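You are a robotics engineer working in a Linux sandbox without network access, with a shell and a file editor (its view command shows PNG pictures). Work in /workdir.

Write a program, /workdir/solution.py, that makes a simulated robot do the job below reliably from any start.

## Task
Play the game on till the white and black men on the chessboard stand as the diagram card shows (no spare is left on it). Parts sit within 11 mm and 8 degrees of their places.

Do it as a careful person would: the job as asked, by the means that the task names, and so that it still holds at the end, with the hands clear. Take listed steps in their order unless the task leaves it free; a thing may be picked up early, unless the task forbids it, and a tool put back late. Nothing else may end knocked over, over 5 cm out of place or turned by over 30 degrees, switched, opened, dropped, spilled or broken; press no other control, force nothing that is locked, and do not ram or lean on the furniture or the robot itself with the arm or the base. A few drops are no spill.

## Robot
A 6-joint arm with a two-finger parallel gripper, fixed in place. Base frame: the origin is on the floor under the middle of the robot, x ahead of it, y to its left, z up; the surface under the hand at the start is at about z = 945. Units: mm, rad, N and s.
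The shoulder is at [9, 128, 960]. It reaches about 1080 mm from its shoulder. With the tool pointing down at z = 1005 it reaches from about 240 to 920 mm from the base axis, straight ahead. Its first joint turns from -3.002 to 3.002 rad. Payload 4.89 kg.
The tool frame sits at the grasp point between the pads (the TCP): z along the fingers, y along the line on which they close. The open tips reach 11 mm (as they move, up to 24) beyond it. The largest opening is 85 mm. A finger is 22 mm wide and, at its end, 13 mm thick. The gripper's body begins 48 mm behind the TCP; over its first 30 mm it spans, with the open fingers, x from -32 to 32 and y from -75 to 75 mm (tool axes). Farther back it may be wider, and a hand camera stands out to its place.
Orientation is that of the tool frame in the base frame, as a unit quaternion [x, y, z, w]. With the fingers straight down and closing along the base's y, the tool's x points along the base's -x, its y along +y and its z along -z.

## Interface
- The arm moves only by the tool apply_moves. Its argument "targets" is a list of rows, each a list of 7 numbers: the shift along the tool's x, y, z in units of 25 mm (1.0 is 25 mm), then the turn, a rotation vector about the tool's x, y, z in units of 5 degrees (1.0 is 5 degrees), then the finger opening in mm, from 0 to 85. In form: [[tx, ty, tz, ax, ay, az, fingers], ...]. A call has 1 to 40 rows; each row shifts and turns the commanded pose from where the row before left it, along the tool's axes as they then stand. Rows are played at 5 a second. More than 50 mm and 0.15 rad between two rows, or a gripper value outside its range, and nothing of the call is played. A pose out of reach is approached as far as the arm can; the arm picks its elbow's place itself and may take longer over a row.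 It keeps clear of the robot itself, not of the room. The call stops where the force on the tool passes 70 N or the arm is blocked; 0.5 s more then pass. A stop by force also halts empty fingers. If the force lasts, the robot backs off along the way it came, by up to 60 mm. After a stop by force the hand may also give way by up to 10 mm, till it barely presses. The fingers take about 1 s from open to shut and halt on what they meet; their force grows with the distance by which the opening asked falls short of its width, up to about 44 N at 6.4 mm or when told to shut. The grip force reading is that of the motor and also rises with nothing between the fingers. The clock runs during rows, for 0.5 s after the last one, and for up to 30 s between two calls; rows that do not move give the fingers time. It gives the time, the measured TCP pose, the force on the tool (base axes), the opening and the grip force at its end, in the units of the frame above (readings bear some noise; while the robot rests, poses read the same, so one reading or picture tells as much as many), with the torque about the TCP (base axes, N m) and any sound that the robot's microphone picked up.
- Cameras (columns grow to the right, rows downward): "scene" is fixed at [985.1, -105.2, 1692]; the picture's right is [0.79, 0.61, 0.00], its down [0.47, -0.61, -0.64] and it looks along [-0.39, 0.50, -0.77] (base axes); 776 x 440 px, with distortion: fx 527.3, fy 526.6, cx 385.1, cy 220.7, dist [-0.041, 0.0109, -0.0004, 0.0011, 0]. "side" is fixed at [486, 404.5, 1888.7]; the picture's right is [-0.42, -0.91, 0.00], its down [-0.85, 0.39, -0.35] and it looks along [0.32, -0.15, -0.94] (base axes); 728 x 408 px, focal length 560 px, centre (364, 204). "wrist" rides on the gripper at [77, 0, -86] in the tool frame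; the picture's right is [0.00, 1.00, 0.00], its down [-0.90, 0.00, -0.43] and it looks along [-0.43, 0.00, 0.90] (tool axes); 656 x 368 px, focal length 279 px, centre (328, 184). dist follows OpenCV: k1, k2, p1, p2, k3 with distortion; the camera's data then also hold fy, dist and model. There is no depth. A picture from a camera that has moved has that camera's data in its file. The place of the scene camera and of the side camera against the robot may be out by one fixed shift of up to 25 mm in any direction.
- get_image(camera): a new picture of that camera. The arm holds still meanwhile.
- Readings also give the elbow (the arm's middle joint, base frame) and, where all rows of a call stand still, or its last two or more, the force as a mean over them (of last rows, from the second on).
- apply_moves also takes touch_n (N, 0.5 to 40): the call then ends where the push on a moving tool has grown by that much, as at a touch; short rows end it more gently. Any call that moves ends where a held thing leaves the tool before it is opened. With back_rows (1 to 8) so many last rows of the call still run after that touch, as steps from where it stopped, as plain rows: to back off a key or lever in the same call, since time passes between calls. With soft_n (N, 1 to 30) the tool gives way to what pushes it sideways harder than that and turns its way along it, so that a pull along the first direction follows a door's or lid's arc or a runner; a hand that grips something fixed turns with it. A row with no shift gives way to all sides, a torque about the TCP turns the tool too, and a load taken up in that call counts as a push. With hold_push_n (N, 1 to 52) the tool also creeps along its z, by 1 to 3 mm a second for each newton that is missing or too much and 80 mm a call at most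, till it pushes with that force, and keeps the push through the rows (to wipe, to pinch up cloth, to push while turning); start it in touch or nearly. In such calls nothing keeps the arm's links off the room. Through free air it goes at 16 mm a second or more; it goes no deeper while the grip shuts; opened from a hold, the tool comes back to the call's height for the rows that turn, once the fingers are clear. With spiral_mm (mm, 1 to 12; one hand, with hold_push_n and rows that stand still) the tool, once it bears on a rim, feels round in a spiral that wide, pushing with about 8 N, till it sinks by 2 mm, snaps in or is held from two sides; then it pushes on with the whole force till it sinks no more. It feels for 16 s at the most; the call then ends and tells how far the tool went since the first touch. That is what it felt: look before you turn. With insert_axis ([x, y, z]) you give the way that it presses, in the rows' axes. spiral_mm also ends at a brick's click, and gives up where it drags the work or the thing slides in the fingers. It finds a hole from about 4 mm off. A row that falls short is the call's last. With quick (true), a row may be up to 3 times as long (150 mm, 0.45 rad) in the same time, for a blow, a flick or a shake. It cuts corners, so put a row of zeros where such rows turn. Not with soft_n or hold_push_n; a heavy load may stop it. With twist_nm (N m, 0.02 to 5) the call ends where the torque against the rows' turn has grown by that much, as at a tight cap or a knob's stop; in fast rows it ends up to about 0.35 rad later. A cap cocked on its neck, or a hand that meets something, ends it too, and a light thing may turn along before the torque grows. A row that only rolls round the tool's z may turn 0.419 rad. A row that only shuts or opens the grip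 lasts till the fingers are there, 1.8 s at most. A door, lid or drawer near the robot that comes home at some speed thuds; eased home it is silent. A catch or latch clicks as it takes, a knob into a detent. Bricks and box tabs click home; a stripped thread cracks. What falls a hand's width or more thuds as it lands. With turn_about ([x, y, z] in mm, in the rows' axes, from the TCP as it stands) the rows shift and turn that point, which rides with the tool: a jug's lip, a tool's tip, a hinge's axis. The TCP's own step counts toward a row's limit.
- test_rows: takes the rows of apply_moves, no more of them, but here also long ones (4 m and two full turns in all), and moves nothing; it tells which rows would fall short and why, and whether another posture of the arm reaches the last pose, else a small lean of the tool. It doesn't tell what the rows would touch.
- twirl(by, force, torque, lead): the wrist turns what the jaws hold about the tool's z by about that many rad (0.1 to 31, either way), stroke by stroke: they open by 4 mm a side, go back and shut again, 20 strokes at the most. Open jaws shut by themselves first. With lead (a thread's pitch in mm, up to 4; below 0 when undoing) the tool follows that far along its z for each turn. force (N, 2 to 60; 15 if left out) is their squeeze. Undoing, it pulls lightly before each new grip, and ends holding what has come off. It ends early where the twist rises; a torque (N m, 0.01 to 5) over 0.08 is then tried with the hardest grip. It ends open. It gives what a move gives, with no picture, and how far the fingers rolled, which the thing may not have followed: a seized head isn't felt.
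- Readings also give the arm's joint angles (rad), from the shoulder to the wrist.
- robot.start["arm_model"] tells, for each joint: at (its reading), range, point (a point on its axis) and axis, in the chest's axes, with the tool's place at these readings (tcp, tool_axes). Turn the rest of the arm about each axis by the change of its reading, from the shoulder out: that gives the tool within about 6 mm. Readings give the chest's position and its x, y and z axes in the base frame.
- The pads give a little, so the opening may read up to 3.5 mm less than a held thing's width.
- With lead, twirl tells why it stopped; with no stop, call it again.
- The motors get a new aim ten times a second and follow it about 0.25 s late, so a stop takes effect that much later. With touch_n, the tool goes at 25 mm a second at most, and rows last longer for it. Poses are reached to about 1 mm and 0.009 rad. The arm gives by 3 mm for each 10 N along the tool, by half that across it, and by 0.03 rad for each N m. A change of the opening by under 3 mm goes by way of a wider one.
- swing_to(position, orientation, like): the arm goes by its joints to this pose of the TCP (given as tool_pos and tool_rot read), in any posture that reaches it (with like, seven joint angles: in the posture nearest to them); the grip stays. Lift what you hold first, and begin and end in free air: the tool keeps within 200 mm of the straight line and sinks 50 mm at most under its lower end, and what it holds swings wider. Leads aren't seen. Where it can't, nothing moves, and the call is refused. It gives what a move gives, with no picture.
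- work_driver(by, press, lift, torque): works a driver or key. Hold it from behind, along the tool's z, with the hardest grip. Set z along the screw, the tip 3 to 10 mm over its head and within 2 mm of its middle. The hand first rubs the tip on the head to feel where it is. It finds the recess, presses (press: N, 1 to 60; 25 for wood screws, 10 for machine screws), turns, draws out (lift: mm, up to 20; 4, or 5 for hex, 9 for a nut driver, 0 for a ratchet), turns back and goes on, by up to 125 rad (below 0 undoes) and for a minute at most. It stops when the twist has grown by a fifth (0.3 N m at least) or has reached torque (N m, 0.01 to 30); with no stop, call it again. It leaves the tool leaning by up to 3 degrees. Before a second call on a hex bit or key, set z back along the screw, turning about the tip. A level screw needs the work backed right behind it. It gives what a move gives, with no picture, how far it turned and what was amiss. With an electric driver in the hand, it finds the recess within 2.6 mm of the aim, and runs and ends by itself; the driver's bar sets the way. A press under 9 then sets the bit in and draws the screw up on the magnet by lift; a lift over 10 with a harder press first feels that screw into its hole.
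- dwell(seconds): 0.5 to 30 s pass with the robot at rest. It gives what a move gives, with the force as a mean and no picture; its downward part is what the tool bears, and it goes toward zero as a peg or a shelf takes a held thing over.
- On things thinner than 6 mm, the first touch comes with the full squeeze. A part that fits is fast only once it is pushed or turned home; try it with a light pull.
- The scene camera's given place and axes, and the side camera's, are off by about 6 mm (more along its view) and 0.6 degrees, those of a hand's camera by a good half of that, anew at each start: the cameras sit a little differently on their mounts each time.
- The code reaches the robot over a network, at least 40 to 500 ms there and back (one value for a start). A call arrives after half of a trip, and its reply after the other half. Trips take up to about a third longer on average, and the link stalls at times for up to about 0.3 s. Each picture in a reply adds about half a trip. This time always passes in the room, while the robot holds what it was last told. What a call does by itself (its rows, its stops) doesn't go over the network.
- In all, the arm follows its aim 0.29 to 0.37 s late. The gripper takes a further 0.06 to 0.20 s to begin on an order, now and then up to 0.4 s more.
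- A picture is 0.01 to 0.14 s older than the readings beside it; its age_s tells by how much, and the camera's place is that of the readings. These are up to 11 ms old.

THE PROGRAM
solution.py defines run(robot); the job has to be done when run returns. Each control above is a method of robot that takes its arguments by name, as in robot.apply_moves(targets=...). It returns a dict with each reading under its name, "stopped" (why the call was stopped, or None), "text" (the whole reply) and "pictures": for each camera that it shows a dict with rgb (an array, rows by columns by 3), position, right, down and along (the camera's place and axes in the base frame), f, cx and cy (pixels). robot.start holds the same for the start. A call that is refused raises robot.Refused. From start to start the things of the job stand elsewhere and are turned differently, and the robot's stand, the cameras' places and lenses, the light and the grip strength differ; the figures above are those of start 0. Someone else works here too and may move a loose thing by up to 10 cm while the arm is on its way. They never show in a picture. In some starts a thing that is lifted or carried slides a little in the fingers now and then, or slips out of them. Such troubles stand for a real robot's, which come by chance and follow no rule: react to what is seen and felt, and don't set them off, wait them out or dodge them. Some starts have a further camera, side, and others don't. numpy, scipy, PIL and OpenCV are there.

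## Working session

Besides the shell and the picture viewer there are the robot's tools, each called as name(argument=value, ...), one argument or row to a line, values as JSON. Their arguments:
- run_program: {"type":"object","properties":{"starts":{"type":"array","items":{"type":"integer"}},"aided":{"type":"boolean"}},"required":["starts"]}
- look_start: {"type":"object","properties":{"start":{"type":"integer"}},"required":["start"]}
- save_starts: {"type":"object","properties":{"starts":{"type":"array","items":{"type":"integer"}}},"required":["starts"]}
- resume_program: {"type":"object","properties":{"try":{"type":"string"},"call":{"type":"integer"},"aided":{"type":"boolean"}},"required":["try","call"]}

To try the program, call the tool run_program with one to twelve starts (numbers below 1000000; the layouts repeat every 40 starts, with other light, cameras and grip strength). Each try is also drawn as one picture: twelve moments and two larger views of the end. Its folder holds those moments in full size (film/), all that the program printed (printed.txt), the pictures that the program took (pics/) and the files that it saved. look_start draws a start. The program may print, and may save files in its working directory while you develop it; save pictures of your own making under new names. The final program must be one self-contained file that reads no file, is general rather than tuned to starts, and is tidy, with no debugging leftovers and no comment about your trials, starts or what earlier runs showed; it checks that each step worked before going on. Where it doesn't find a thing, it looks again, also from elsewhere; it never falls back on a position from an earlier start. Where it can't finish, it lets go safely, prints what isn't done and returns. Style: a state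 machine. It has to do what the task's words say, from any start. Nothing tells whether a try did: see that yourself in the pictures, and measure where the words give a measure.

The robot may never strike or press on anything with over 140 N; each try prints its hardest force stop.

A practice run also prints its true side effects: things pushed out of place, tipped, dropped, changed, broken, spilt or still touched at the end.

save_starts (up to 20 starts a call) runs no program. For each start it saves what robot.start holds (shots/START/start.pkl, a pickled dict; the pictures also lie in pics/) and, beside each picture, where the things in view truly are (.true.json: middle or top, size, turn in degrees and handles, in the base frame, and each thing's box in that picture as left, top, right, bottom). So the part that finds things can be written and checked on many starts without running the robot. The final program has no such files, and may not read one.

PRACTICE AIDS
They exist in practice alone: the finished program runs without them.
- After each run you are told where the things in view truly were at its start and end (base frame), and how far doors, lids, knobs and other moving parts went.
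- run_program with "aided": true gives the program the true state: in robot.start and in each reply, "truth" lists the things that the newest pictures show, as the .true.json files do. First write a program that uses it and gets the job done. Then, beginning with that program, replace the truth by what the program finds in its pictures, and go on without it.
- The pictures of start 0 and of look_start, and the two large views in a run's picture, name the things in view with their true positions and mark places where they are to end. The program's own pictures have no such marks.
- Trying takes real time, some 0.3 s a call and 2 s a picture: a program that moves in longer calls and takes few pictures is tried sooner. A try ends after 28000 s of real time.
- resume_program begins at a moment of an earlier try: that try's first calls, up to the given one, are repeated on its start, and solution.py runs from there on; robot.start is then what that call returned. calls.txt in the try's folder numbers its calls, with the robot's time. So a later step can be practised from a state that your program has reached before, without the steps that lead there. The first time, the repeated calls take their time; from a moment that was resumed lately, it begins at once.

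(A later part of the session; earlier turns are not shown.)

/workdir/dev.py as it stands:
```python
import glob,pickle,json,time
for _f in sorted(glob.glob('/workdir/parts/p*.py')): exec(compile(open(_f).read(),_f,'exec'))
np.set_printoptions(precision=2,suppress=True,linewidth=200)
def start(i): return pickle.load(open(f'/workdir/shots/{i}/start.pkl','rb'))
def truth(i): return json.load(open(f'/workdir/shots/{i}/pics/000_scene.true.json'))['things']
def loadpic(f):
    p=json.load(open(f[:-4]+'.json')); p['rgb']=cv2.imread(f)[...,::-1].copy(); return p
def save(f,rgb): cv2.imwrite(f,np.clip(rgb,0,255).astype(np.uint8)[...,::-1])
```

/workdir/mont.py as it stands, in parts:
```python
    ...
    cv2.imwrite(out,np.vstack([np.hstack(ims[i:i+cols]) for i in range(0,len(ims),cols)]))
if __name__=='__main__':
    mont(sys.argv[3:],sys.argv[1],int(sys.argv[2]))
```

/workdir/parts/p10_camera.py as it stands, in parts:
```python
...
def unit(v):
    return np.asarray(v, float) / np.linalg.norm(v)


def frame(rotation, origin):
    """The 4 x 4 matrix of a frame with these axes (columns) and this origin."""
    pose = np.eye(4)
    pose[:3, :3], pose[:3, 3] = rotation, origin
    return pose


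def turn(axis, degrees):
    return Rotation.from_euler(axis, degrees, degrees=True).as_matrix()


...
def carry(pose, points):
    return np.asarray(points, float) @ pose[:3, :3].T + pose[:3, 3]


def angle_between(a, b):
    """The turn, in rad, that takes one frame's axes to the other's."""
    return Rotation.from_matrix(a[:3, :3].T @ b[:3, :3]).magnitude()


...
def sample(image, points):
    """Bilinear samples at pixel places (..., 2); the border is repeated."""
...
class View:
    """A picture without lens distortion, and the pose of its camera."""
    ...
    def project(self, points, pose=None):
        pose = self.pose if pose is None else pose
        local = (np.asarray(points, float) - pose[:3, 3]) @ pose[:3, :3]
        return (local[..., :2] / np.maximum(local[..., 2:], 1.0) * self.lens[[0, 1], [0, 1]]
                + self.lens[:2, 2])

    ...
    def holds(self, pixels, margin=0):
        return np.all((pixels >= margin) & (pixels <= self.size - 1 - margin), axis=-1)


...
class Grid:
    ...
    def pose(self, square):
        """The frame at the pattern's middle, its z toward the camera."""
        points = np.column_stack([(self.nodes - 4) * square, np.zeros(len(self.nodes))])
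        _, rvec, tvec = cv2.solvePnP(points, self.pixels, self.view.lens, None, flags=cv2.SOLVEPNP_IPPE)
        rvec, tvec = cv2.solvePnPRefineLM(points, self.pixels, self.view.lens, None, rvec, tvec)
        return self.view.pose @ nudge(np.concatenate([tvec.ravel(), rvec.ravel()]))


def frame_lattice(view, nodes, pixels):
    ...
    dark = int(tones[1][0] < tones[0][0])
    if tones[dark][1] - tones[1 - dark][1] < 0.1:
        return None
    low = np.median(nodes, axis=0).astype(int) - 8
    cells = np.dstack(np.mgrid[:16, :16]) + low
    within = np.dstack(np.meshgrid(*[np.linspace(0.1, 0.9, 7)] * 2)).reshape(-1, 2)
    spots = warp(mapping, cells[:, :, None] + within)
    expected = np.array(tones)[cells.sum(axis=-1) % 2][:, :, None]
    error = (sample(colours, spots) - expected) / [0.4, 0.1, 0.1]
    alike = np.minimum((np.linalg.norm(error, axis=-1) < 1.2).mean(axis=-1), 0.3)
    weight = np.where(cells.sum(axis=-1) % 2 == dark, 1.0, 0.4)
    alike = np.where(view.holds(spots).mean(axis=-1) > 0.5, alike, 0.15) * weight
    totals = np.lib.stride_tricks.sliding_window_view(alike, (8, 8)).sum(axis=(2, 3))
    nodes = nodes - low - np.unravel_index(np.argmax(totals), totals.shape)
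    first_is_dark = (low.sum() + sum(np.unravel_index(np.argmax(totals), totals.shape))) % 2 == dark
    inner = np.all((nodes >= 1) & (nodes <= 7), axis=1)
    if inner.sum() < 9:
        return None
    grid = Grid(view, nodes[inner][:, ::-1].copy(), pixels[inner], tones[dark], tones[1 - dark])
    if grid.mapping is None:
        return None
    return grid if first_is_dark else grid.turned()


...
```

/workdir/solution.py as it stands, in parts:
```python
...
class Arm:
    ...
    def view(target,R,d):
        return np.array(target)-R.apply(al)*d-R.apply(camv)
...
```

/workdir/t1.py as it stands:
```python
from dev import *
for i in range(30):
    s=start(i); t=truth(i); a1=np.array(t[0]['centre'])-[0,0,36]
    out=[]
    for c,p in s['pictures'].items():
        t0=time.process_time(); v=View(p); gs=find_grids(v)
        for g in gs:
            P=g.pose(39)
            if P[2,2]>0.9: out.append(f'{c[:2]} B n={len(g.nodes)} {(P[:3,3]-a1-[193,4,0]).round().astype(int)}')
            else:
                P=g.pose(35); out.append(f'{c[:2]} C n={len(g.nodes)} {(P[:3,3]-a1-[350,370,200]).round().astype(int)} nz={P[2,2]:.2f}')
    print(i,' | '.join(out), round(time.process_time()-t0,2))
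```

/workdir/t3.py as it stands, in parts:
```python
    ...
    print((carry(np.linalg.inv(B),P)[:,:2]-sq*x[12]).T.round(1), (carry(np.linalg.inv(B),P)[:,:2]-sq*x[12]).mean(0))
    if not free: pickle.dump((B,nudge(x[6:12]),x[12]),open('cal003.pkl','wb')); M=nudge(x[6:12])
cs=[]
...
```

```bash
cd /workdir; python3 - <<'E'
s=open('parts/p10_camera.py').read()
a=s.index("    error = (sample(colours, spots) - expected)"); b=s.index("    inner = np.all(")
new='''    seen, inside = sample(colours, spots), view.holds(spots)
    alike = (np.linalg.norm((seen - expected) / [0.4, 0.1, 0.1], axis=-1) < 1.2) & inside
    red = (seen[..., 1] < tones[1 - dark][1] - 0.6) & inside
    weight = np.where(cells.sum(axis=-1) % 2 == dark, 1.0, 0.4)
    merit = weight * np.minimum(alike.mean(axis=-1) + 0.1 * (~inside).mean(axis=-1), 0.3) - red.mean(axis=-1)
    totals = np.lib.stride_tricks.sliding_window_view(merit, (8, 8)).sum(axis=(2, 3))
    first = low + np.unravel_index(np.argmax(totals), totals.shape)
    nodes = nodes - first
'''
s=s[:a]+new+s[b:]
s=s.replace("return grid if first_is_dark else","return grid if first.sum() % 2 == dark else")
open('parts/p10_camera.py','w').write(s)
E
python3 t3.py; python3 t1.py | grep -o "[a-z][a-z] B n=[0-9]* \[[^]]*\]" | awk '{gsub(/[][]/," "); if ($4*$4+$5*$5>900) print}'
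```

```text
dict_keys(['stopped', 'text', 'taken', 'truth', 'pictures']) taken
b0 43 [745.89 254.61 969.23] [ 0.72 -0.7   0.  ]
b1 46 [746.92 255.36 969.29] [ 0.72 -0.7   0.  ]
b2 43 [747.06 255.89 969.45] [ 0.72 -0.7   0.  ]
b3 44 [742.57 257.58 968.78] [ 0.72 -0.7  -0.  ]
b4 45 [744.97 255.29 968.82] [ 0.72 -0.7  -0.  ]
b5 44 [746.52 257.86 969.82] [ 0.72 -0.7   0.  ]
b6 35 [745.08 253.97 968.23] [ 0.72 -0.7   0.  ]
board [746.876 257.816 962.617] [ 0.082 -0.226 -0.066] mount [ 0.88  -1.654  6.12 ] [-0.24   0.114 -0.242] sq 39.10986269835236 [0. 0. 0.] rms 0.17973727037855172 1.5611939664643728
[[-0.8 -3.8 -0.5 -1.4 -1.6 -1.2 -1.6 -1.5 -0.3 -0.5  1.  -2.1 -0.1  1.1  0.1  0.6]
 [-0.9  0.6 -0.3  0.4  0.3 -0.5 -0.6  1.1 -0.4 -0.5 -0.  -1.5 -0.9 -0.2 -0.3 -1.1]] [-0.78  -0.304]
board [746.865 257.81  962.762] [ 0.104 -0.248 -0.065] mount [ 0.824 -1.749  6.094] [-0.131  0.051 -0.245] sq 39.31689400494168 [-0.006 -0.374 -0.638] rms 0.1781038304119537 1.5637378142178022
[[-0.1 -3.3 -0.2 -1.3 -1.7 -1.5 -2.3 -0.7  0.3 -0.2  0.7 -2.6 -0.9  0.8  0.3  0.5]
 [-0.1  1.3  0.5  1.1  1.1  0.3  0.1  1.6  0.1  0.   0.5 -0.9 -0.3  0.1 -0.2 -1. ]] [-0.752  0.265]
36 [ 902.558  621.771 1177.529] [-0.666 -0.664  0.339] [ 625.069  250.292 1329.94 ]
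36 [ 903.761  622.944 1177.177] [-0.664 -0.667  0.337] [ 702.371  339.292 1310.642]
28 [-6.276 -7.029  1.616]
29 [-3.739 -4.101  0.984]
30 [-1.203 -1.174  0.353]
31 [ 1.334  1.754 -0.279]
32 [ 3.87   4.681 -0.91 ]
sc B n=30   20 -25  12 
wr B n=16  49 56 10 
```

```bash
cd /workdir; cat > mk.py <<'E'
import glob,sys
s=''.join(open(f).read() for f in sorted(glob.glob('/workdir/parts/p*.py')))
for f in sys.argv[1:]: s+='\n\n'+open(f).read()
open('/workdir/solution.py','w').write(s.rstrip()+'\n')
E
cat > x_arm.py <<'E'
import pickle
np.set_printoptions(precision=2,suppress=True,linewidth=200)
DOWN=np.diag([-1.,1,-1])
class XArm:
    def __init__(s,robot):
        s.r=robot; s.take(robot.start); s.g=85; s.log=[]
    def take(s,o):
        s.o=o; s.T=frame(Rotation.from_quat(o['tool_rot']).as_matrix(),o['tool_pos']); return o
    def rows(s,T,g,step=40):
        rv=Rotation.from_matrix(s.T[:3,:3].T@T[:3,:3]).as_rotvec(); d=T[:3,3]-s.T[:3,3]
        n=max(1,int(np.ceil(max(np.linalg.norm(d)/step,np.linalg.norm(rv)/0.13))))
        return [[float(x) for x in [*((s.T[:3,:3]@Rotation.from_rotvec(rv*i/n).as_matrix()).T@d/n/25),*(np.degrees(rv/n)/5),g]] for i in range(n)]
    def go(s,T,g=None,step=40,settle=2,**kw):
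        s.g=s.g if g is None else g
        rows=s.rows(T,s.g,step)+[[0]*6+[s.g]]*settle
        for k in range(0,len(rows),40): o=s.take(s.r.apply_moves(targets=rows[k:k+40],**kw))
        print('go',T[:3,3],'err',s.T[:3,3]-T[:3,3],round(np.degrees(angle_between(T,s.T)),2),o['stopped'],o['time'],'F',o['force'],'gap',o['finger_gap'],o['finger_force'])
        return o
    def snap(s,name,cam='wrist'):
        o=s.r.get_image(camera=cam); s.log.append((name,o['pictures'][cam],s.T.copy(),s.o['finger_gap'])); return o
    def dump(s): pickle.dump(s.log,open('log.pkl','wb'))
CAMV=np.array([77,0,-86.]); AL=np.array([-0.4322,0,0.9018])
def aim(target,yaw,tilt,d):
    R=turn('z',yaw)@DOWN@turn('y',tilt)
    return frame(R,np.array(target)-R@AL*d-R@CAMV)
E
cat > x1.py <<'E'
def run(robot):
    a=XArm(robot)
    T=a.T.copy(); T[2,3]+=40; a.go(T,settle=0)
    for k in range(2): print('zero',a.take(robot.apply_moves(targets=[[0]*6+[85]]))['tool_pos'])
    for d in [(.5,0,0),(.5,0,0),(.5,0,0),(-.5,0,0),(-.5,0,0),(-.5,0,0),(0,1,0),(0,-1,0),(0,0,1),(0,0,-1)]:
        print(d,a.take(robot.apply_moves(targets=[[x/25 for x in d]+[0,0,0,85]]))['tool_pos'])
    print(robot.test_rows(targets=[[-2,0,0,0,0,0,85]]))
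    print(robot.test_rows(targets=[[-2,0,0,0,0,0,85],[-30,0,0,0,0,0,85]]))
    B=frame(turn('z',-43.87),[746.9,257.8,963])
    y0=46.13
    a.go(aim(carry(B,[0,-140,45]),y0,-64,260)@frame(np.eye(3),[-100,0,0]))
    for x in (-125,-60,0,60,125):
        a.go(aim(carry(B,[x,-137,45]),y0,-64,170)); a.snap(f's{x}')
    a.go(aim(carry(B,[125,-140,45]),y0,-64,200)@frame(np.eye(3),[-150,0,0]))
    kn=carry(B,[58.5,-58.5,40])
    for yaw,tilt,d in [(0,-30,230),(45,-30,230),(90,-25,230),(135,-15,230),(-45,-20,230),(-90,0,230),(0,25,200)]:
        a.go(aim(kn,y0+yaw,tilt,d)); a.snap(f'k{yaw}')
    a.go(frame(DOWN,[560,300,1300]))
    p=robot.start['pictures']['side']; c=np.array(p['position'])+np.array(p['along'])*380
    z=unit(np.cross(p['along'],np.cross([0.6,0.8,0],p['along']))); x=np.array(p['along']); R=np.column_stack([x,np.cross(z,x),z])
    T=frame(R,c+z*50); a.go(T)
    for g in (85,60,45,30,15,0):
        a.go(T,g,settle=6); a.snap(f'g{g}','side'); a.snap(f'w{g}')
    a.go(T@frame(turn('z',90),[0,0,0]),30,settle=6); a.snap('gs','side')
    a.dump()
E
python3 mk.py x_arm.py x1.py
```

```text
(no output)
```

run_program(
  starts=[0],
  aided=true,
)

```text
start 0: the program ran to its end; ended at 99 s after 63 calls; force stops 0; side effects: none; picture: runs/004_start0/film.png
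truly, at the start (base frame, mm): chess rook middle [552.0, 254.0, 999.0], turned -163.0 degrees; chess knight middle [579.0, 230.0, 1001.0], turned 105.0 degrees; chess bishop middle [609.0, 200.0, 1002.0], turned 136.0 degrees; chess queen middle [637.0, 174.0, 1006.0], turned -141.0 degrees; chess king middle [665.0, 147.0, 1011.0], turned -92.0 degrees; chess bishop middle [693.0, 119.0, 1002.0], turned 36.0 degrees; chess rook middle [749.0, 65.0, 999.0], turned -115.0 degrees; chess pawn middle [580.0, 284.0, 993.0], turned -119.0 degrees; chess pawn middle [608.0, 255.0, 993.0], turned 139.0 degrees; chess pawn middle [636.0, 228.0, 993.0], turned -47.0 degrees; chess pawn middle [722.0, 146.0, 993.0], turned 146.0 degrees; chess pawn middle [747.0, 120.0, 993.0], turned 45.0 degrees; chess pawn middle [777.0, 92.0, 993.0], turned -180.0 degrees; chess knight middle [749.0, 174.0, 1001.0], turned 15.0 degrees; chess pawn middle [719.0, 257.0, 993.0], turned -71.0 degrees; chess pawn middle [747.0, 229.0, 993.0], turned 13.0 degrees
truly, at the end (base frame, mm): chess rook middle [552.0, 254.0, 999.0], turned -163.0 degrees; chess knight middle [579.0, 230.0, 1001.0], turned 105.0 degrees; chess bishop middle [609.0, 200.0, 1002.0], turned 136.0 degrees; chess queen middle [637.0, 174.0, 1006.0], turned -141.0 degrees; chess king middle [665.0, 147.0, 1011.0], turned -92.0 degrees; chess bishop middle [693.0, 119.0, 1002.0], turned 36.0 degrees; chess rook middle [749.0, 65.0, 999.0], turned -115.0 degrees; chess pawn middle [580.0, 284.0, 993.0], turned -119.0 degrees; chess pawn middle [608.0, 255.0, 993.0], turned 139.0 degrees; chess pawn middle [636.0, 228.0, 993.0], turned -47.0 degrees; chess pawn middle [722.0, 146.0, 993.0], turned 146.0 degrees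; chess pawn middle [747.0, 120.0, 993.0], turned 45.0 degrees; chess pawn middle [777.0, 92.0, 993.0], turned -180.0 degrees; chess knight middle [749.0, 174.0, 1001.0], turned 15.0 degrees; chess pawn middle [719.0, 257.0, 993.0], turned -71.0 degrees; chess pawn middle [747.0, 229.0, 993.0], turned 13.0 degrees
ilt': 0, 'foot_top_z': [963.0, 1023.0]}, {'name': 'chess pawn', 'centre': [747.0, 229.0, 993.0], 'size': [30.0, 29.0, 60.0], 'yaw': 13.0, 'tilt': 0, 'foot_top_z': [963.0, 1023.0]}], 'pictures': {}}
go [ 577.03   81.1  1131.17] err [-0.13  0.2   0.43] 0.12 None 21.1 F [0.4, -0.2, 0.6] gap 85.0 0.1
go [ 520.99  203.17 1040.67] err [-0.79 -0.87  1.43] 0.09 None 23.5 F [0.5, 0.0, -0.2] gap 85.0 0.0
go [ 567.85  158.12 1040.67] err [ 1.05  2.78 -1.27] 0.11 None 26.0 F [1.0, -0.2, 0.0] gap 85.0 0.1
go [ 611.1   116.54 1040.67] err [ 0.1  -1.04  0.83] 0.09 None 28.5 F [-0.6, 0.3, -0.1] gap 85.0 0.1
go [ 654.36   74.96 1040.67] err [-0.46 -0.96 -1.17] 0.46 None 31.0 F [0.6, 0.0, 0.7] gap 85.0 0.0
go [ 701.22   29.91 1040.67] err [ 0.98 -0.41  1.23] 0.12 None 33.5 F [-0.2, 0.2, 0.0] gap 85.0 0.0
go [ 723.92   53.52 1175.7 ] err [ 2.18 -0.22 -2.1 ] 0.11 None 36.4 F [-0.3, -0.4, 0.0] gap 85.0 0.0
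go [ 693.01  117.33 1096.94] err [-1.51 -0.93  1.46] 0.34 None 38.9 F [-0.1, -0.1, -0.6] gap 85.0 0.0
go [ 750.11   94.99 1096.94] err [-0.91  0.81 -0.14] 0.27 None 42.4 F [-0.8, 0.0, -0.1] gap 85.0 0.0
go [ 800.16  125.45 1103.57] err [-1.06  0.95 -0.57] 0.28 None 45.9 F [0.3, -0.6, -0.4] gap 85.0 0.0
go [ 801.59  176.13 1114.48] err [ -3.69 -38.73 -10.18] 36.11 None 48.1 F [-0.4, 0.2, 0.1] gap 85.0 0.0
go [ 685.96  173.85 1109.43] err [ 0.04 -1.25 -0.03] 0.23 None 54.2 F [-0.4, 0.4, -0.1] gap 85.0 0.0
go [ 732.38  190.61 1124.41] err [ 0.12 -0.11  0.29] 0.21 None 57.7 F [0.4, 0.7, -0.5] gap 85.0 0.2
go [ 770.24  197.67 1092.51] err [-0.64 -0.57 -0.91] 0.48 None 62.5 F [0.1, 0.1, -0.7] gap 85.0 0.1
go [ 560.  300. 1300.] err [1.6 3.1 0.3] 0.58 None 66.2 F [-0.3, 0.3, -0.9] gap 85.0 0.0
go [ 635.41  389.78 1536.06] err [ 0.19 -0.28  0.34] 0.22 None 70.9 F [-0.2, 0.3, -1.0] gap 85.0 0.2
go [ 635.41  389.78 1536.06] err [ 0.19 -0.28  0.34] 0.25 None 73.4 F [0.0, -0.5, -0.1] gap 85.0 0.1
go [ 635.41  389.78 1536.06] err [-0.11 -0.28  0.44] 0.59 None 77.1 F [0.9, -0.2, 0.0] gap 60.1 0.1
go [ 635.41  389.78 1536.06] err [-0.71  0.72  0.44] 0.21 None 80.8 F [0.2, -0.2, 1.5] gap 45.0 0.1
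go [ 635.41  389.78 1536.06] err [-0.11 -0.08 -0.66] 0.21 None 84.5 F [0.1, -0.5, -0.6] gap 30.3 0.0
go [ 635.41  389.78 1536.06] err [-0.21 -0.48  0.14] 0.45 None 88.2 F [0.1, -0.1, -0.3] gap 15.2 0.1
go [ 635.41  389.78 1536.06] err [-0.11 -0.48  0.24] 0.21 None 92.0 F [-0.2, -0.9, -0.9] gap 0.2 32.7
go [ 635.41  389.78 1536.06] err [0.79 0.12 0.24] 0.28 None 98.1 F [-0.3, 0.3, 0.2] gap 30.3 0.1
```

```bash
cd /workdir; head -16 runs/004_start0/printed.txt | cut -c1-600; python3 - <<'E'
from dev import *
log=pickle.load(open('runs/004_start0/log.pkl','rb')); L={n:(p,T,g) for n,p,T,g in log}
ims=[]
for n in ['g85','g45','g30','g15','g0','gs']:
    p,T,g=L[n]; v=View(p); s=3
    yy,zz=np.meshgrid(np.arange(-80,80,1/s),np.arange(-110,40,1/s))
    pts=np.dstack([yy*0,yy,zz]) if n!='gs' else np.dstack([yy,yy*0,zz])
    im=np.clip(255*(sample(v.rgb,v.project(carry(T,pts)))/255)**0.6,0,255).astype(np.uint8).copy()
    for k in range(-80,80,10): cv2.line(im,((k+80)*s,0),((k+80)*s,450),(255,0,0) if k==0 else (0,160,255),1) if k%20==0 else 0
    for k in range(-110,40,10): cv2.line(im,(0,(k+110)*s),(480,(k+110)*s),(255,0,0) if k==0 else (0,160,255),1) if k%20==0 else 0
    ims.append(im)
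save('v/a.png',np.vstack([np.hstack(ims[:3]),np.hstack(ims[3:])]))
E
```

```text
go [ 468.6  307.5 1229.2] err [ 0.3  0.1 -0.6] 0.11 None 1.1 F [0.3, 0.4, 0.9] gap 85.0 0.2
zero [469.0, 307.6, 1228.5]
zero [469.0, 307.6, 1228.6]
(0.5, 0, 0) [469.0, 307.6, 1228.6]
(0.5, 0, 0) [469.0, 307.6, 1228.6]
(0.5, 0, 0) [467.2, 307.8, 1228.7]
(-0.5, 0, 0) [468.1, 308.3, 1229.5]
(-0.5, 0, 0) [468.0, 308.2, 1229.6]
(-0.5, 0, 0) [468.7, 307.4, 1229.5]
(0, 1, 0) [469.4, 308.0, 1229.4]
(0, -1, 0) [468.5, 307.4, 1229.5]
(0, 0, 1) [468.7, 307.6, 1228.6]
(0, 0, -1) [468.7, 307.6, 1228.6]
{'stopped': None, 'text': 'every row is in reach', 'every row is in reach': '', 'truth': [{'name': 'chess rook', 'centre': [552.0, 254.0, 999.0], 'size': [30.0, 30.0, 71.0], 'yaw': -163.0, 'tilt': 0, 'foot_top_z': [963.0, 1034.0]}, {'name': 'chess knight', 'centre': [579.0, 230.0, 1001.0], 'size': [35.0, 30.0, 77.0], 'yaw': 105.0, 'tilt': 0, 'foot_top_z': [963.0, 1040.0]}, {'name': 'chess bishop', 'centre': [609.0, 200.0, 1002.0], 'size': [30.0, 30.0, 79.0], 'yaw': 136.0, 'tilt': 0, 'foot_top_z': [963.0, 1042.0]}, {'name': 'chess queen', 'centre': [637.0, 174.0, 1006.0], 'size': [32.0, 32.0, 8
{'stopped': None, 'text': 'would fall short: row 2 (row 2: joint 3 at its end (1 is at the shoulder); short by 521.0 mm and 0.0 rad; no clear posture reaches the last pose from here)', 'would fall short': 'row 2 (row 2: joint 3 at its end (1 is at the shoulder); short by 521.0 mm and 0.0 rad; no clear posture reaches the last pose from here)', 'truth': [{'name': 'chess rook', 'centre': [552.0, 254.0, 999.0], 'size': [30.0, 30.0, 71.0], 'yaw': -163.0, 'tilt': 0, 'foot_top_z': [963.0, 1034.0]}, {'name': 'chess knight', 'centre': [579.0, 230.0, 1001.0], 'size': [35.0, 30.0, 77.0], 'yaw': 105.0, '
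go [ 577.03   81.1  1131.17] err [-0.13  0.2   0.43] 0.12 None 21.1 F [0.4, -0.2, 0.6] gap 85.0 0.1
```

View /workdir/v/a.png

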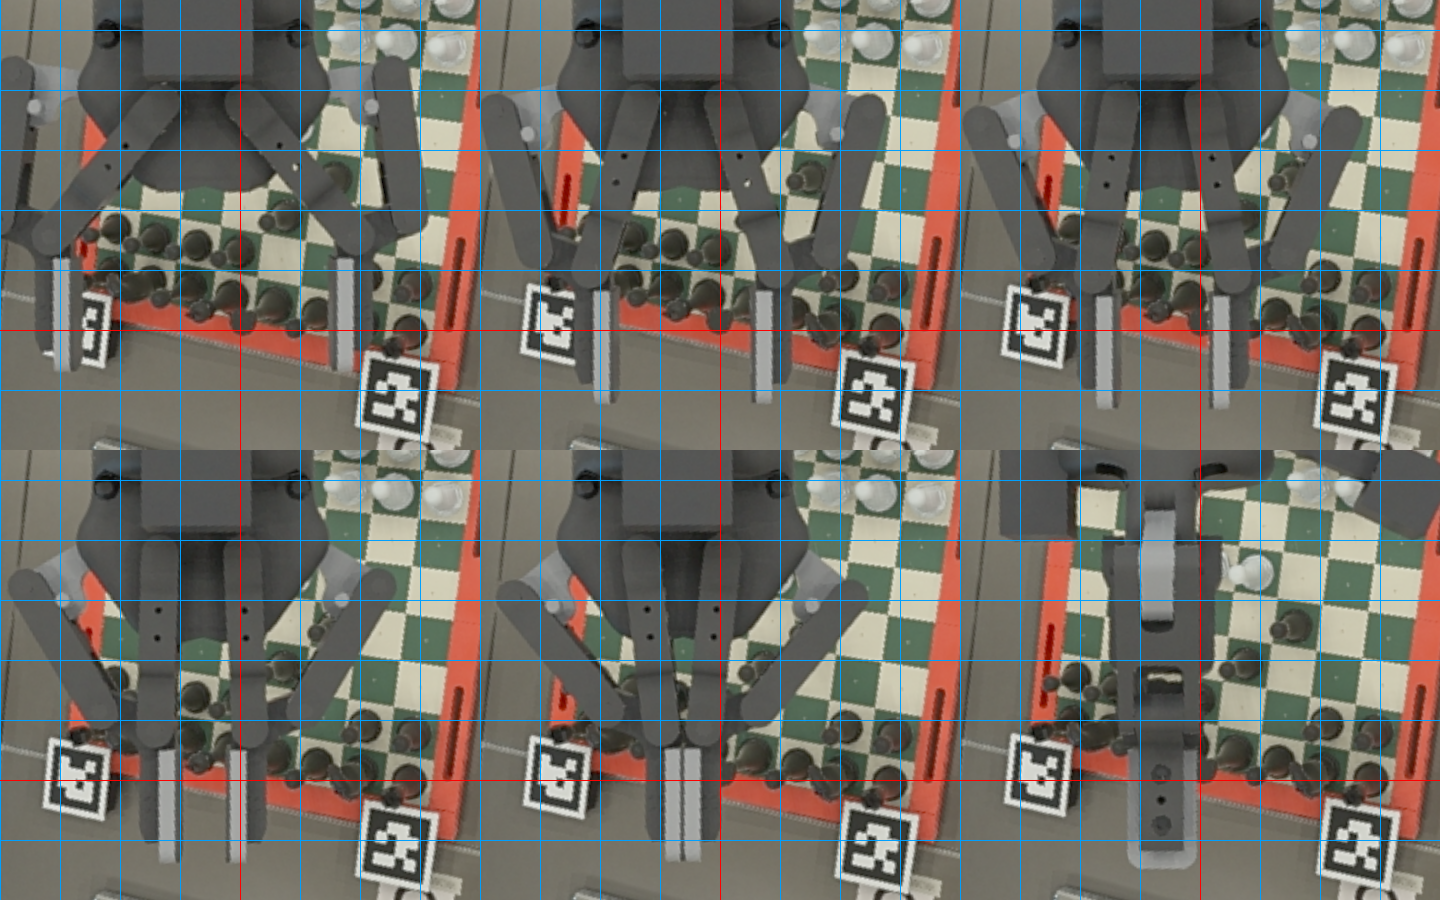

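```bash
cd /workdir; cat > t4.py <<'E'
from dev import *
log=pickle.load(open('runs/004_start0/log.pkl','rb')); L={n:(p,T,g) for n,p,T,g in log}
B,M,sq=pickle.load(open('cal003.pkl','rb'))
t=truth(0)
def side(n,c,s=6,W=22,grid=True):
    v=View(L[n][0]); v.pose=v.given@M
    c=np.array([c[0],c[1],963.]); d=c-v.pose[:3,3]; d[2]=0; d=unit(d); r=np.cross(d,[0,0,1])
    xx,zz=np.meshgrid(np.arange(-W,W,1/s),np.arange(104,-8,-1/s))
    im=np.clip(sample(v.rgb,v.project(c+xx[...,None]*r+zz[...,None]*[0,0,1])),0,255).astype(np.uint8).copy()
    if grid:
      for z in range(0,101,10):
        for x in range(-20,21,5): cv2.circle(im,(int((x+W)*s),int((104-z)*s)),1,(255,0,0) if x%10==0 else (0,0,255),-1)
        cv2.putText(im,str(z),(0,int((104-z)*s)),0,0.4,(255,255,0),1)
    return im
if __name__=='__main__':
    ims=[side('s-125',t[0]['centre']),side('s-125',t[1]['centre']),side('s-60',t[2]['centre']),side('s0',t[3]['centre']),side('s0',t[4]['centre']),side('s125',t[11]['centre']),side('s125',t[6]['centre'])]
    save('v/a.png',np.hstack(ims))
E
python3 t4.py
```

```text
(no output)
```

View /workdir/v/a.png

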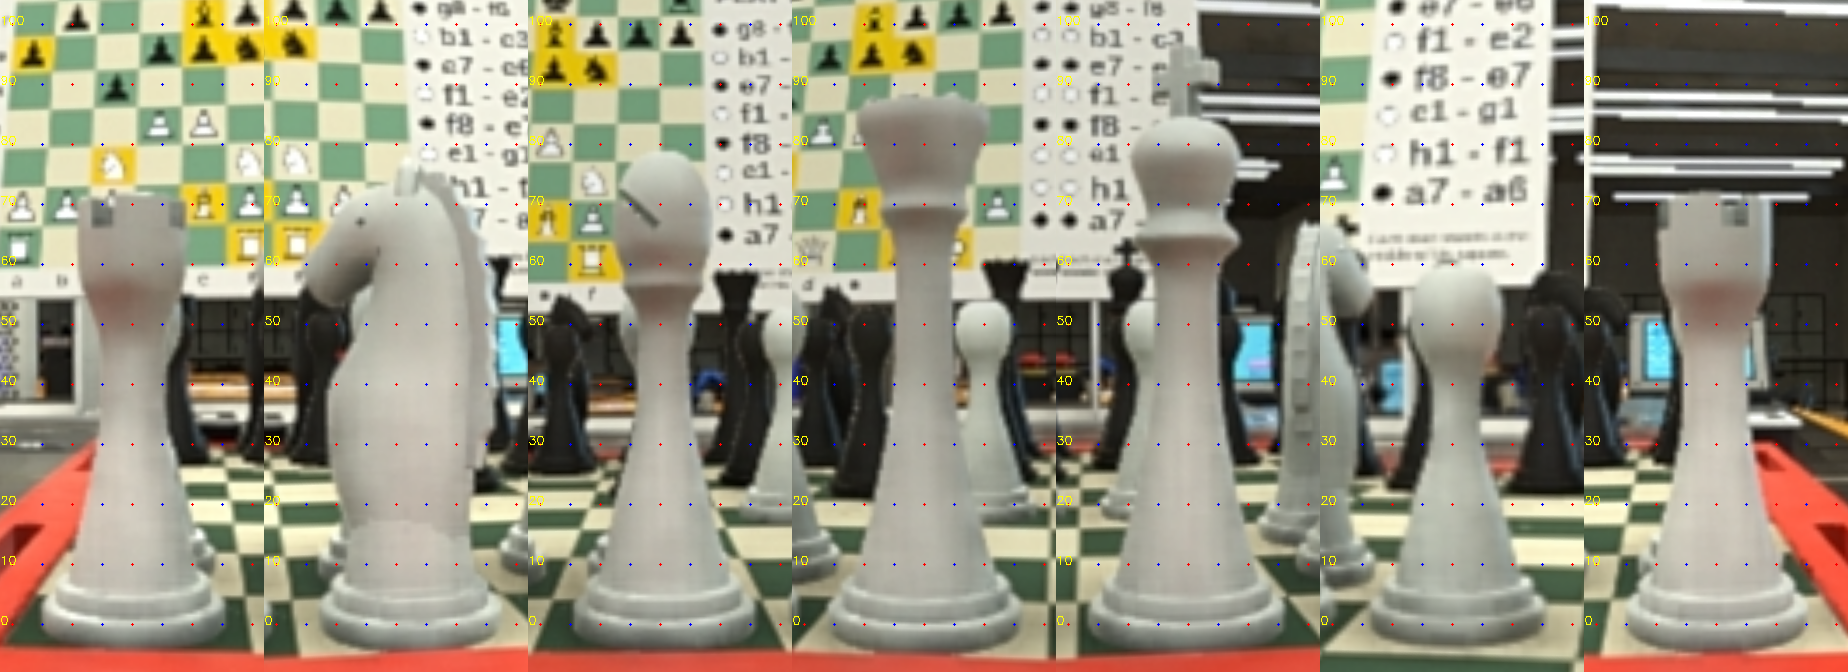

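```bash
cd /workdir; cat > parts/p20_men.py <<'E'
# ---------------------------------------------------------------- the men's shapes

def turned_shape(foot, outline):
    rings = [(0, foot), (4, foot), (5, foot - 2), (8, foot - 2), (9, foot - 4)] + outline
    return [(z, r, r, r) for z, r in rings]


# Level rings from the foot up: height, reach to the front, to the back and to each side (mm).
RINGS = {
    "pawn": turned_shape(14.7, [(20, 8), (30, 5.3), (38, 4), (43, 4.2), (49, 7), (53, 7.5), (57, 6), (60, 2)]),
    "rook": turned_shape(15, [(20, 8.3), (30, 6.6), (40, 5.4), (53, 5.5), (59, 9), (71, 9)]),
    "bishop": turned_shape(15, [(20, 8.2), (30, 6), (40, 4.6), (53, 4.7), (57, 6.5), (64, 7.8), (69, 8),
                                (75, 6), (79, 1.5)]),
    "queen": turned_shape(16, [(20, 9.3), (30, 7.2), (45, 5.1), (65, 4.8), (69, 7), (75, 8), (82, 10.8),
                               (86, 10.8)]),
    "king": turned_shape(16, [(20, 9.2), (30, 7), (42, 5.6), (59, 5.8), (64.5, 9), (68, 7.2), (75, 8.8),
                              (80, 8.8), (85, 3.5), (89, 2.5), (92, 4.5), (97, 2)]),
    "knight": turned_shape(15, []) + [(18, 12, 11.5, 9), (28, 14, 15, 8), (38, 14.5, 15, 7.5), (45, 12, 15, 7),
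                                      (51, 8, 15, 6.5), (54, 18, 15, 6.5), (58, 20, 14.5, 6.5),
                                      (65, 15, 14, 6.5), (71, 9, 12, 5.5), (76, 2, 5, 4)],
}
HEIGHT = {kind: rings[-1][0] for kind, rings in RINGS.items()}


def ring_points(rings, count=14):
    z, front, back, side = np.array(rings, float).T[..., None]
    around = np.arange(count) * 2 * np.pi / count
    x = (front - back) / 2 + (front + back) / 2 * np.cos(around)
    return np.dstack([x, side * np.sin(around), z + 0 * around])


MESH = {kind: ring_points(rings) for kind, rings in RINGS.items()}


E
cat > t5.py <<'E'
from dev import *
log=pickle.load(open('runs/004_start0/log.pkl','rb')); L={n:(p,T,g) for n,p,T,g in log}
B,M,sq=pickle.load(open('cal003.pkl','rb'))
t=truth(0)
def over(n,i,s=5):
    v=View(L[n][0]); v.pose=v.given@M; x=t[i]; kind=x['name'][6:]
    R=turn('z',x['yaw']); c=np.array([*x['centre'][:2],963.])
    if kind=='knight': c-=R@[2.5,0,0]
    uv=v.project(carry(frame(R,c),MESH[kind])); m=uv.reshape(-1,2).mean(0); o=m-[38,55]
    A=np.array([[s,0,-o[0]*s],[0,s,-o[1]*s]]); im=cv2.warpAffine(v.rgb,A,(76*s,110*s),flags=cv2.INTER_CUBIC).clip(0,255).astype(np.uint8)
    mask=np.zeros(im.shape[:2],np.uint8); q=((uv-o)*s).astype(np.int32)
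    for a in range(len(q)-1): cv2.fillConvexPoly(mask,cv2.convexHull(q[a:a+2].reshape(-1,2)),1)
    cv2.drawContours(im,cv2.findContours(mask,0,1)[0],-1,(255,0,255),1); return im[:,:]
ims=[over(n,13) for n in ['s0','s-60','k0','k45','k90']]+[over(n,13) for n in ['k-45','k-90']]+[over('k-45',1),over('k0',4),over('k-45',14)]
save('v/a.png',np.vstack([np.hstack(ims[:5]),np.hstack(ims[5:])]))
E
python3 t5.py
```

```text
(no output)
```

View /workdir/v/a.png

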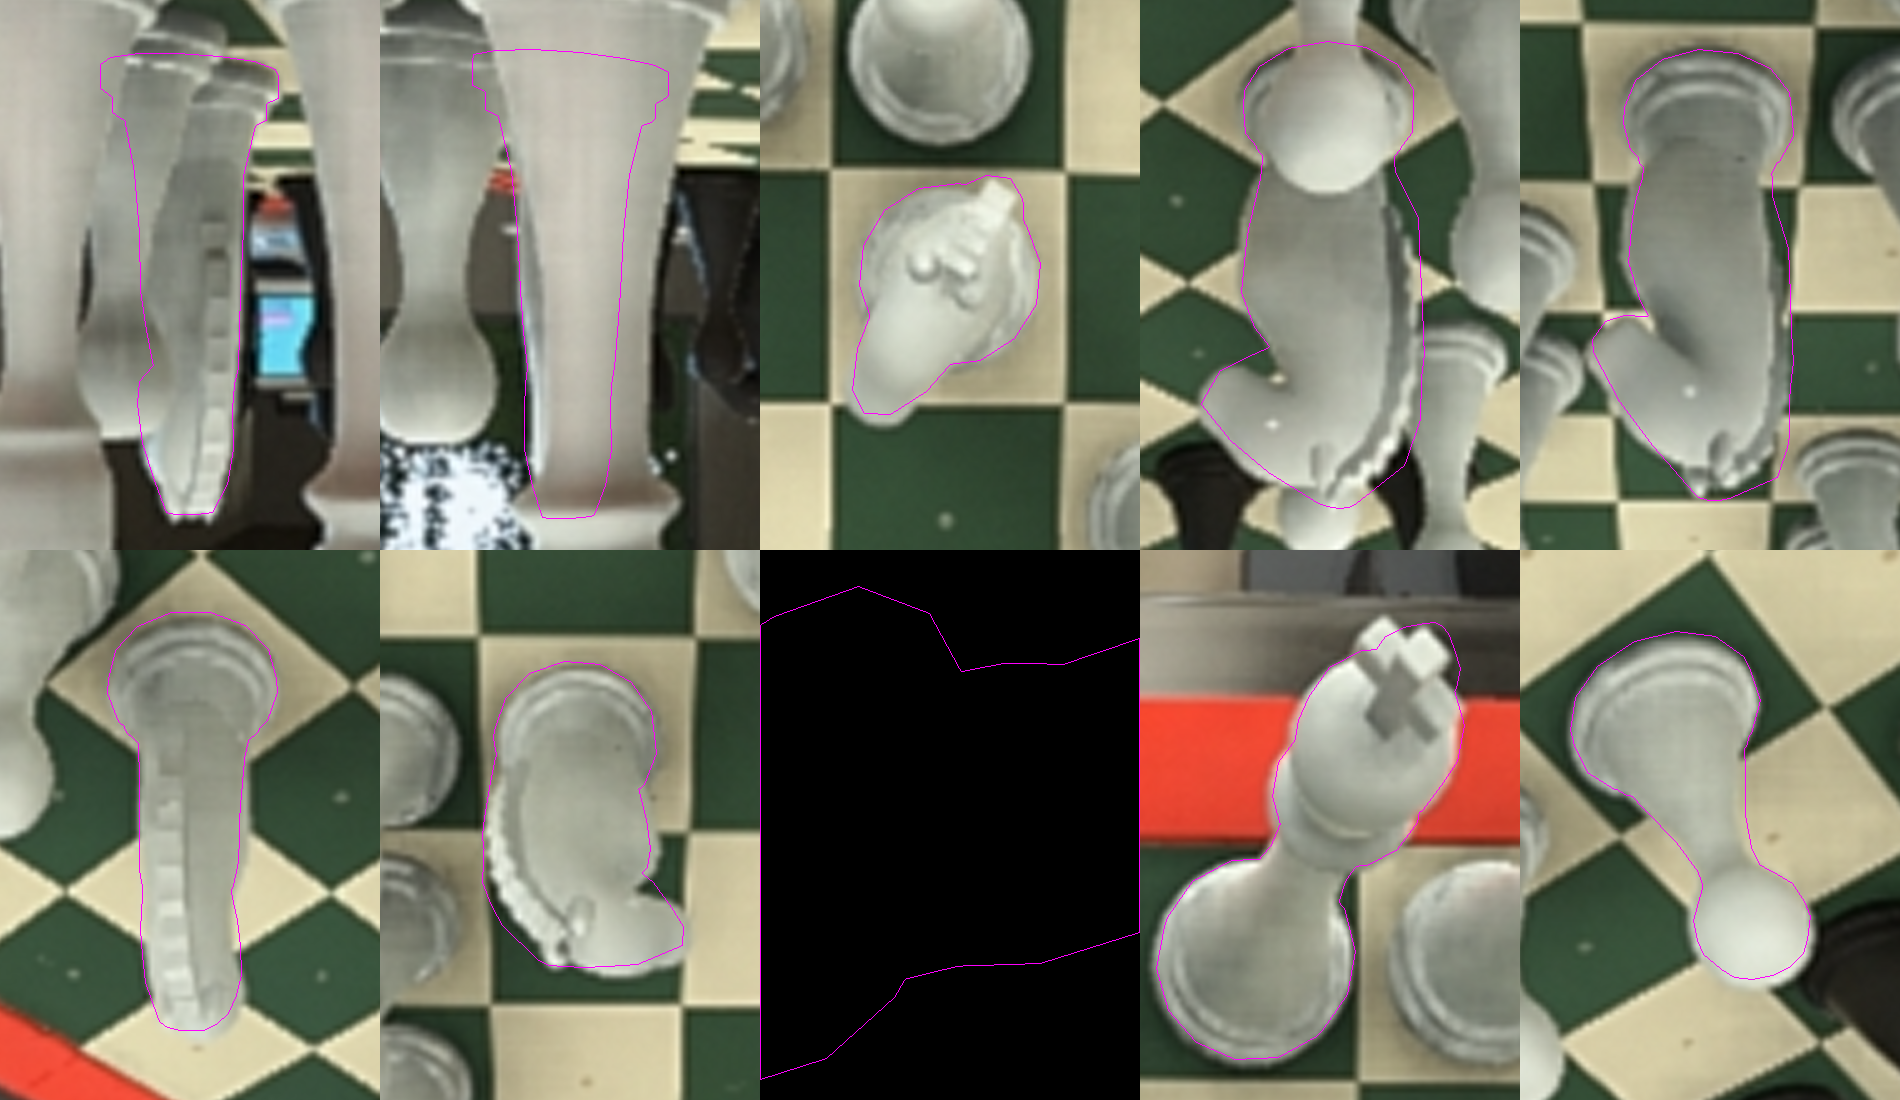

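```bash
cd /workdir; cat >> parts/p20_men.py <<'E'
def skin_points(rings):
    """Points all over a man, about 3 mm apart."""
    table = np.array(rings, float)
    levels = np.unique(np.concatenate([table[:, 0], np.arange(0, table[-1, 0], 4.0)]))
    fine = np.column_stack([np.interp(levels, table[:, 0], column) for column in table.T])
    lids = [(z, f * k, b * k, s * k) for z, f, b, s in table[[0, -1]] for k in (0.3, 0.65)]
    return ring_points(np.vstack([fine, lids]), 20).reshape(-1, 3)


SKIN = {kind: skin_points(rings) for kind, rings in RINGS.items()}


def tip_reach(opening):
    """How far the fingertips reach beyond the TCP at this opening."""
    return np.sqrt(57.5 ** 2 - (opening / 2 - 5.7) ** 2) - 33.0


def hand_clearance(points, narrow, wide):
    """Least distance from points (tool frame) to the space that the hand sweeps, coming along its z."""
    inner, outer, tip = narrow / 2, wide / 2, tip_reach(min(narrow, wide))
    # Half width in x, span in y, and how far each part reaches along z.
    parts = np.array([(11, inner, outer + 13.5, tip), (14, inner, outer + 21, tip - 37),
                      (14, inner, outer + 30, tip - 42), (14, inner, min(outer + 38, 76), tip - 57),
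                      (20, inner, outer + 14, tip - 60), (14, inner, min(outer + 47, 76), tip - 72),
                      (32, 0, 45, -47), (45, 0, 76, -70), (100, 0, 25, -72)])
    x, y, z = np.abs(points[..., 0, None]), np.abs(points[..., 1, None]), points[..., 2, None]
    gaps = np.stack([x - parts[:, 0], np.maximum(parts[:, 1] - y, y - parts[:, 2]), z - parts[:, 3]])
    distance = np.linalg.norm(np.maximum(gaps, 0), axis=0) + np.minimum(gaps.max(axis=0), 0)
    return distance.min(axis=(-1, -2), initial=50.0)


E
cat > x2.py <<'E'
def run(robot):
    a=XArm(robot); t=robot.start['truth']
    a1=np.array(t[0]['centre']); B=frame(turn('z',-43.87),[a1[0]+194.7,a1[1]+3.6,963])
    def sq(n): return carry(B,[('abcdefgh'.index(n[0])-3.5)*39.05,(int(n[1])-4.5)*39.05,0])
    K=dict(p='pawn',r='rook',n='knight',b='bishop',q='queen',k='king')
    rows=['rnbqkb.r','ppp..ppp','.....n..','...pp...','..p.....','...p....','pp..pppp','rnbqkbnr']
    men={f'{"abcdefgh"[i]}{j+1}':[K[c],0] for j,r in enumerate(rows) for i,c in enumerate(r) if c!='.'}
    men['b1'][1]=105; men['f3'][1]=15; men['g8'][1]=-103; men['b8'][1]=-164
    def pts(n): return carry(frame(turn('z',men[n][1]),sq(n)),SKIN[men[n][0]])
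    last={}
    def changes(o,tag):
        for i,x in enumerate(o['truth']):
            key=(x['name'],tuple(x['centre']),x['tilt'])
            if key not in last: last[key]=1; print('   TRUTH',tag,x['name'],x['centre'],(carry(np.linalg.inv(B),x['centre'])[:2]/39.05+4.5).round(2),'yaw',x['yaw'],'tilt',x['tilt'],x['foot_top_z'])
    for x in t: last[(x['name'],tuple(x['centre']),x['tilt'])]=1
    TIP=dict(pawn=36,rook=45,knight=40,bishop=50,king=55)
    for s,d in [('g8','f6'),('b1','c3'),('e7','e6'),('f1','e2'),('f8','e7'),('e1','g1'),('h1','f1'),('a7','a6')]:
        kind=men[s][0]; others=np.vstack([pts(n) for n in men if n!=s]); best=None
        for yaw in (range(-60,121,5) if kind!='knight' else [men[s][1]+k for k in (-180,0,180) if -60<=men[s][1]+k<=120]):
            R=turn('z',yaw)@DOWN
            c=min(hand_clearance((others[np.linalg.norm(others-sq(n),axis=1)<140]-sq(n)-[0,0,TIP[kind]+24.4])@R,14,32) for n in (s,d))
            if best is None or min(c,8)-abs(yaw-20)/100>best[0]: best=(min(c,8)-abs(yaw-20)/100,c,yaw,R)
        _,c,yaw,R=best; tree=cKDTree(others); me=pts(s)
        for lift in range(8,130,3):
            if min(tree.query(me+(sq(d)-sq(s))*f+[0,0,lift])[0].min() for f in np.linspace(0,1,25))>5: break
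        print('MOVE',s,d,kind,'yaw',yaw,'clear',round(c,1),'lift',lift)
        z=TIP[kind]+24.4; up=lambda n,h: frame(R,sq(n)+[0,0,h])
        changes(a.go(up(s,150),32),'above'); changes(a.snap(s+'above'),'above')
        changes(a.go(up(s,z),32,step=20),'down')
        o=a.take(robot.apply_moves(targets=[[0]*6+[0]]*3)); a.g=0; print('  grip',o['finger_gap'],o['finger_force'],o['force'],o['wrist_torque']); changes(o,'grip')
        o=a.go(up(s,z+lift),step=15); changes(o,'lift'); 
        if o['stopped'] or o['finger_gap']<5: print('LOST',o['text']); changes(a.snap('lost'),'lost'); a.snap('lost','scene'); break
        o=a.go(up(d,z+lift),step=15); changes(o,'carry')
        if o['stopped'] or o['finger_gap']<5: print('LOST',o['text']); changes(a.snap('lost'),'lost'); a.snap('lost','scene'); break
        a.snap(s+'held')
        if lift>12:
            o=a.go(up(d,z+10),step=15); changes(o,'lower')
            if o['stopped'] or o['finger_gap']<5: print('LOST',o['text']); changes(a.snap('lost'),'lost'); a.snap('lost','scene'); break
        o=a.go(up(d,z-4),step=2,touch_n=3,settle=0); changes(o,'touch')
        o=a.take(robot.apply_moves(targets=[[0]*6+[32]]*3)); a.g=32
        changes(a.go(up(d,150),step=25),'done'); men[d]=men.pop(s)
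    a.go(aim(B[:3,3],46,0,380),85); changes(a.snap('end'),'end')
    a.go(aim(sq('d8')+[0,0,40],46,-25,170),85); changes(a.snap('black'),'black')
    a.dump()
E
python3 mk.py x_arm.py x2.py
```

```text
(no output)
```

run_program(
  starts=[0],
  aided=true,
)

```text
start 0: the program ran to its end; ended at 19 s after 11 calls; force stops 0; side effects: none; picture: runs/005_start0/film.png
truly, at the start (base frame, mm): chess rook middle [552.0, 254.0, 999.0], turned -163.0 degrees; chess knight middle [579.0, 230.0, 1001.0], turned 105.0 degrees; chess bishop middle [609.0, 200.0, 1002.0], turned 136.0 degrees; chess queen middle [637.0, 174.0, 1006.0], turned -141.0 degrees; chess king middle [665.0, 147.0, 1011.0], turned -92.0 degrees; chess bishop middle [693.0, 119.0, 1002.0], turned 36.0 degrees; chess rook middle [749.0, 65.0, 999.0], turned -115.0 degrees; chess pawn middle [580.0, 284.0, 993.0], turned -119.0 degrees; chess pawn middle [608.0, 255.0, 993.0], turned 139.0 degrees; chess pawn middle [636.0, 228.0, 993.0], turned -47.0 degrees; chess pawn middle [722.0, 146.0, 993.0], turned 146.0 degrees; chess pawn middle [747.0, 120.0, 993.0], turned 45.0 degrees; chess pawn middle [777.0, 92.0, 993.0], turned -180.0 degrees; chess knight middle [749.0, 174.0, 1001.0], turned 15.0 degrees; chess pawn middle [719.0, 257.0, 993.0], turned -71.0 degrees; chess pawn middle [747.0, 229.0, 993.0], turned 13.0 degrees
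truly, at the end (base frame, mm): chess rook middle [552.0, 254.0, 999.0], turned -163.0 degrees; chess knight middle [579.0, 230.0, 1001.0], turned 105.0 degrees; chess bishop middle [609.0, 200.0, 1002.0], turned 136.0 degrees; chess queen middle [637.0, 174.0, 1006.0], turned -141.0 degrees; chess king middle [665.0, 147.0, 1011.0], turned -92.0 degrees; chess bishop middle [693.0, 119.0, 1002.0], turned 36.0 degrees; chess rook middle [749.0, 65.0, 999.0], turned -115.0 degrees; chess pawn middle [580.0, 284.0, 993.0], turned -119.0 degrees; chess pawn middle [608.0, 255.0, 993.0], turned 139.0 degrees; chess pawn middle [636.0, 228.0, 993.0], turned -47.0 degrees; chess pawn middle [722.0, 146.0, 993.0], turned 146.0 degrees; chess pawn middle [747.0, 120.0, 993.0], turned 45.0 degrees; chess pawn middle [777.0, 92.0, 993.0], turned -180.0 degrees; chess knight middle [749.0, 174.0, 1001.0], turned 15.0 degrees; chess pawn middle [719.0, 257.0, 993.0], turned -71.0 degrees; chess pawn middle [747.0, 229.0, 993.0], turned 13.0 degrees
MOVE g8 f6 knight yaw 77 clear 1.3 lift 65
go [ 911.8   288.47 1113.  ] err [-84.     2.93  12.7 ] 14.59 None 5.0 F [0.2, 0.2, -0.3] gap 31.6 0.0
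go [ 911.8   288.47 1027.4 ] err [-70.     1.63  76.2 ] 11.51 None 7.1 F [-0.5, 0.3, -0.9] gap 31.6 0.0
  grip 0.3 35.4 [0.0, 0.2, -0.3] [0.0, -0.01, 0.02]
go [ 911.8   288.47 1092.4 ] err [-68.5    0.93  10.5 ] 11.11 None 10.6 F [-0.2, 0.7, 0.0] gap 0.3 35.5
LOST time: 10.6
tool_pos: [843.3, 289.4, 1102.9]
tool_rot: [-0.544, 0.839, -0.001, 0.007]
force: [-0.2, 0.7, 0.0]
wrist_torque: [0.0, -0.01, -0.01]
finger_gap: 0.3
finger_force: 35.5
joint angles: [0.192, 1.072, 0.0, 0.019, 1.105, 1.567, -0.96]
elbow: [426.7, 74.6, 1162.6]
out of reach, approached as far as the arm can: row 1 (row 1: joint 3 at its end (1 is at the shoulder); short by 13.0 mm and 0.035 rad)
joints allow a turn about the tool's z of: [4.014, -2.094]
chest position: [-0.1, -0.1, 960.0]
chest axes: [[1.0, 0.0, 0.0], [0.0, 1.0, 0.0], [0.0, 0.0, 1.0]]
go [ 686.1   194.85 1219.68] err [1.6  0.15 0.22] 0.35 None 14.7 F [0.2, 0.2, 0.1] gap 84.9 0.1
go [ 809.8   351.5  1065.49] err [-1.8  -1.7   0.91] 0.12 None 18.1 F [-0.7, -0.3, -1.1] gap 84.9 0.0
```

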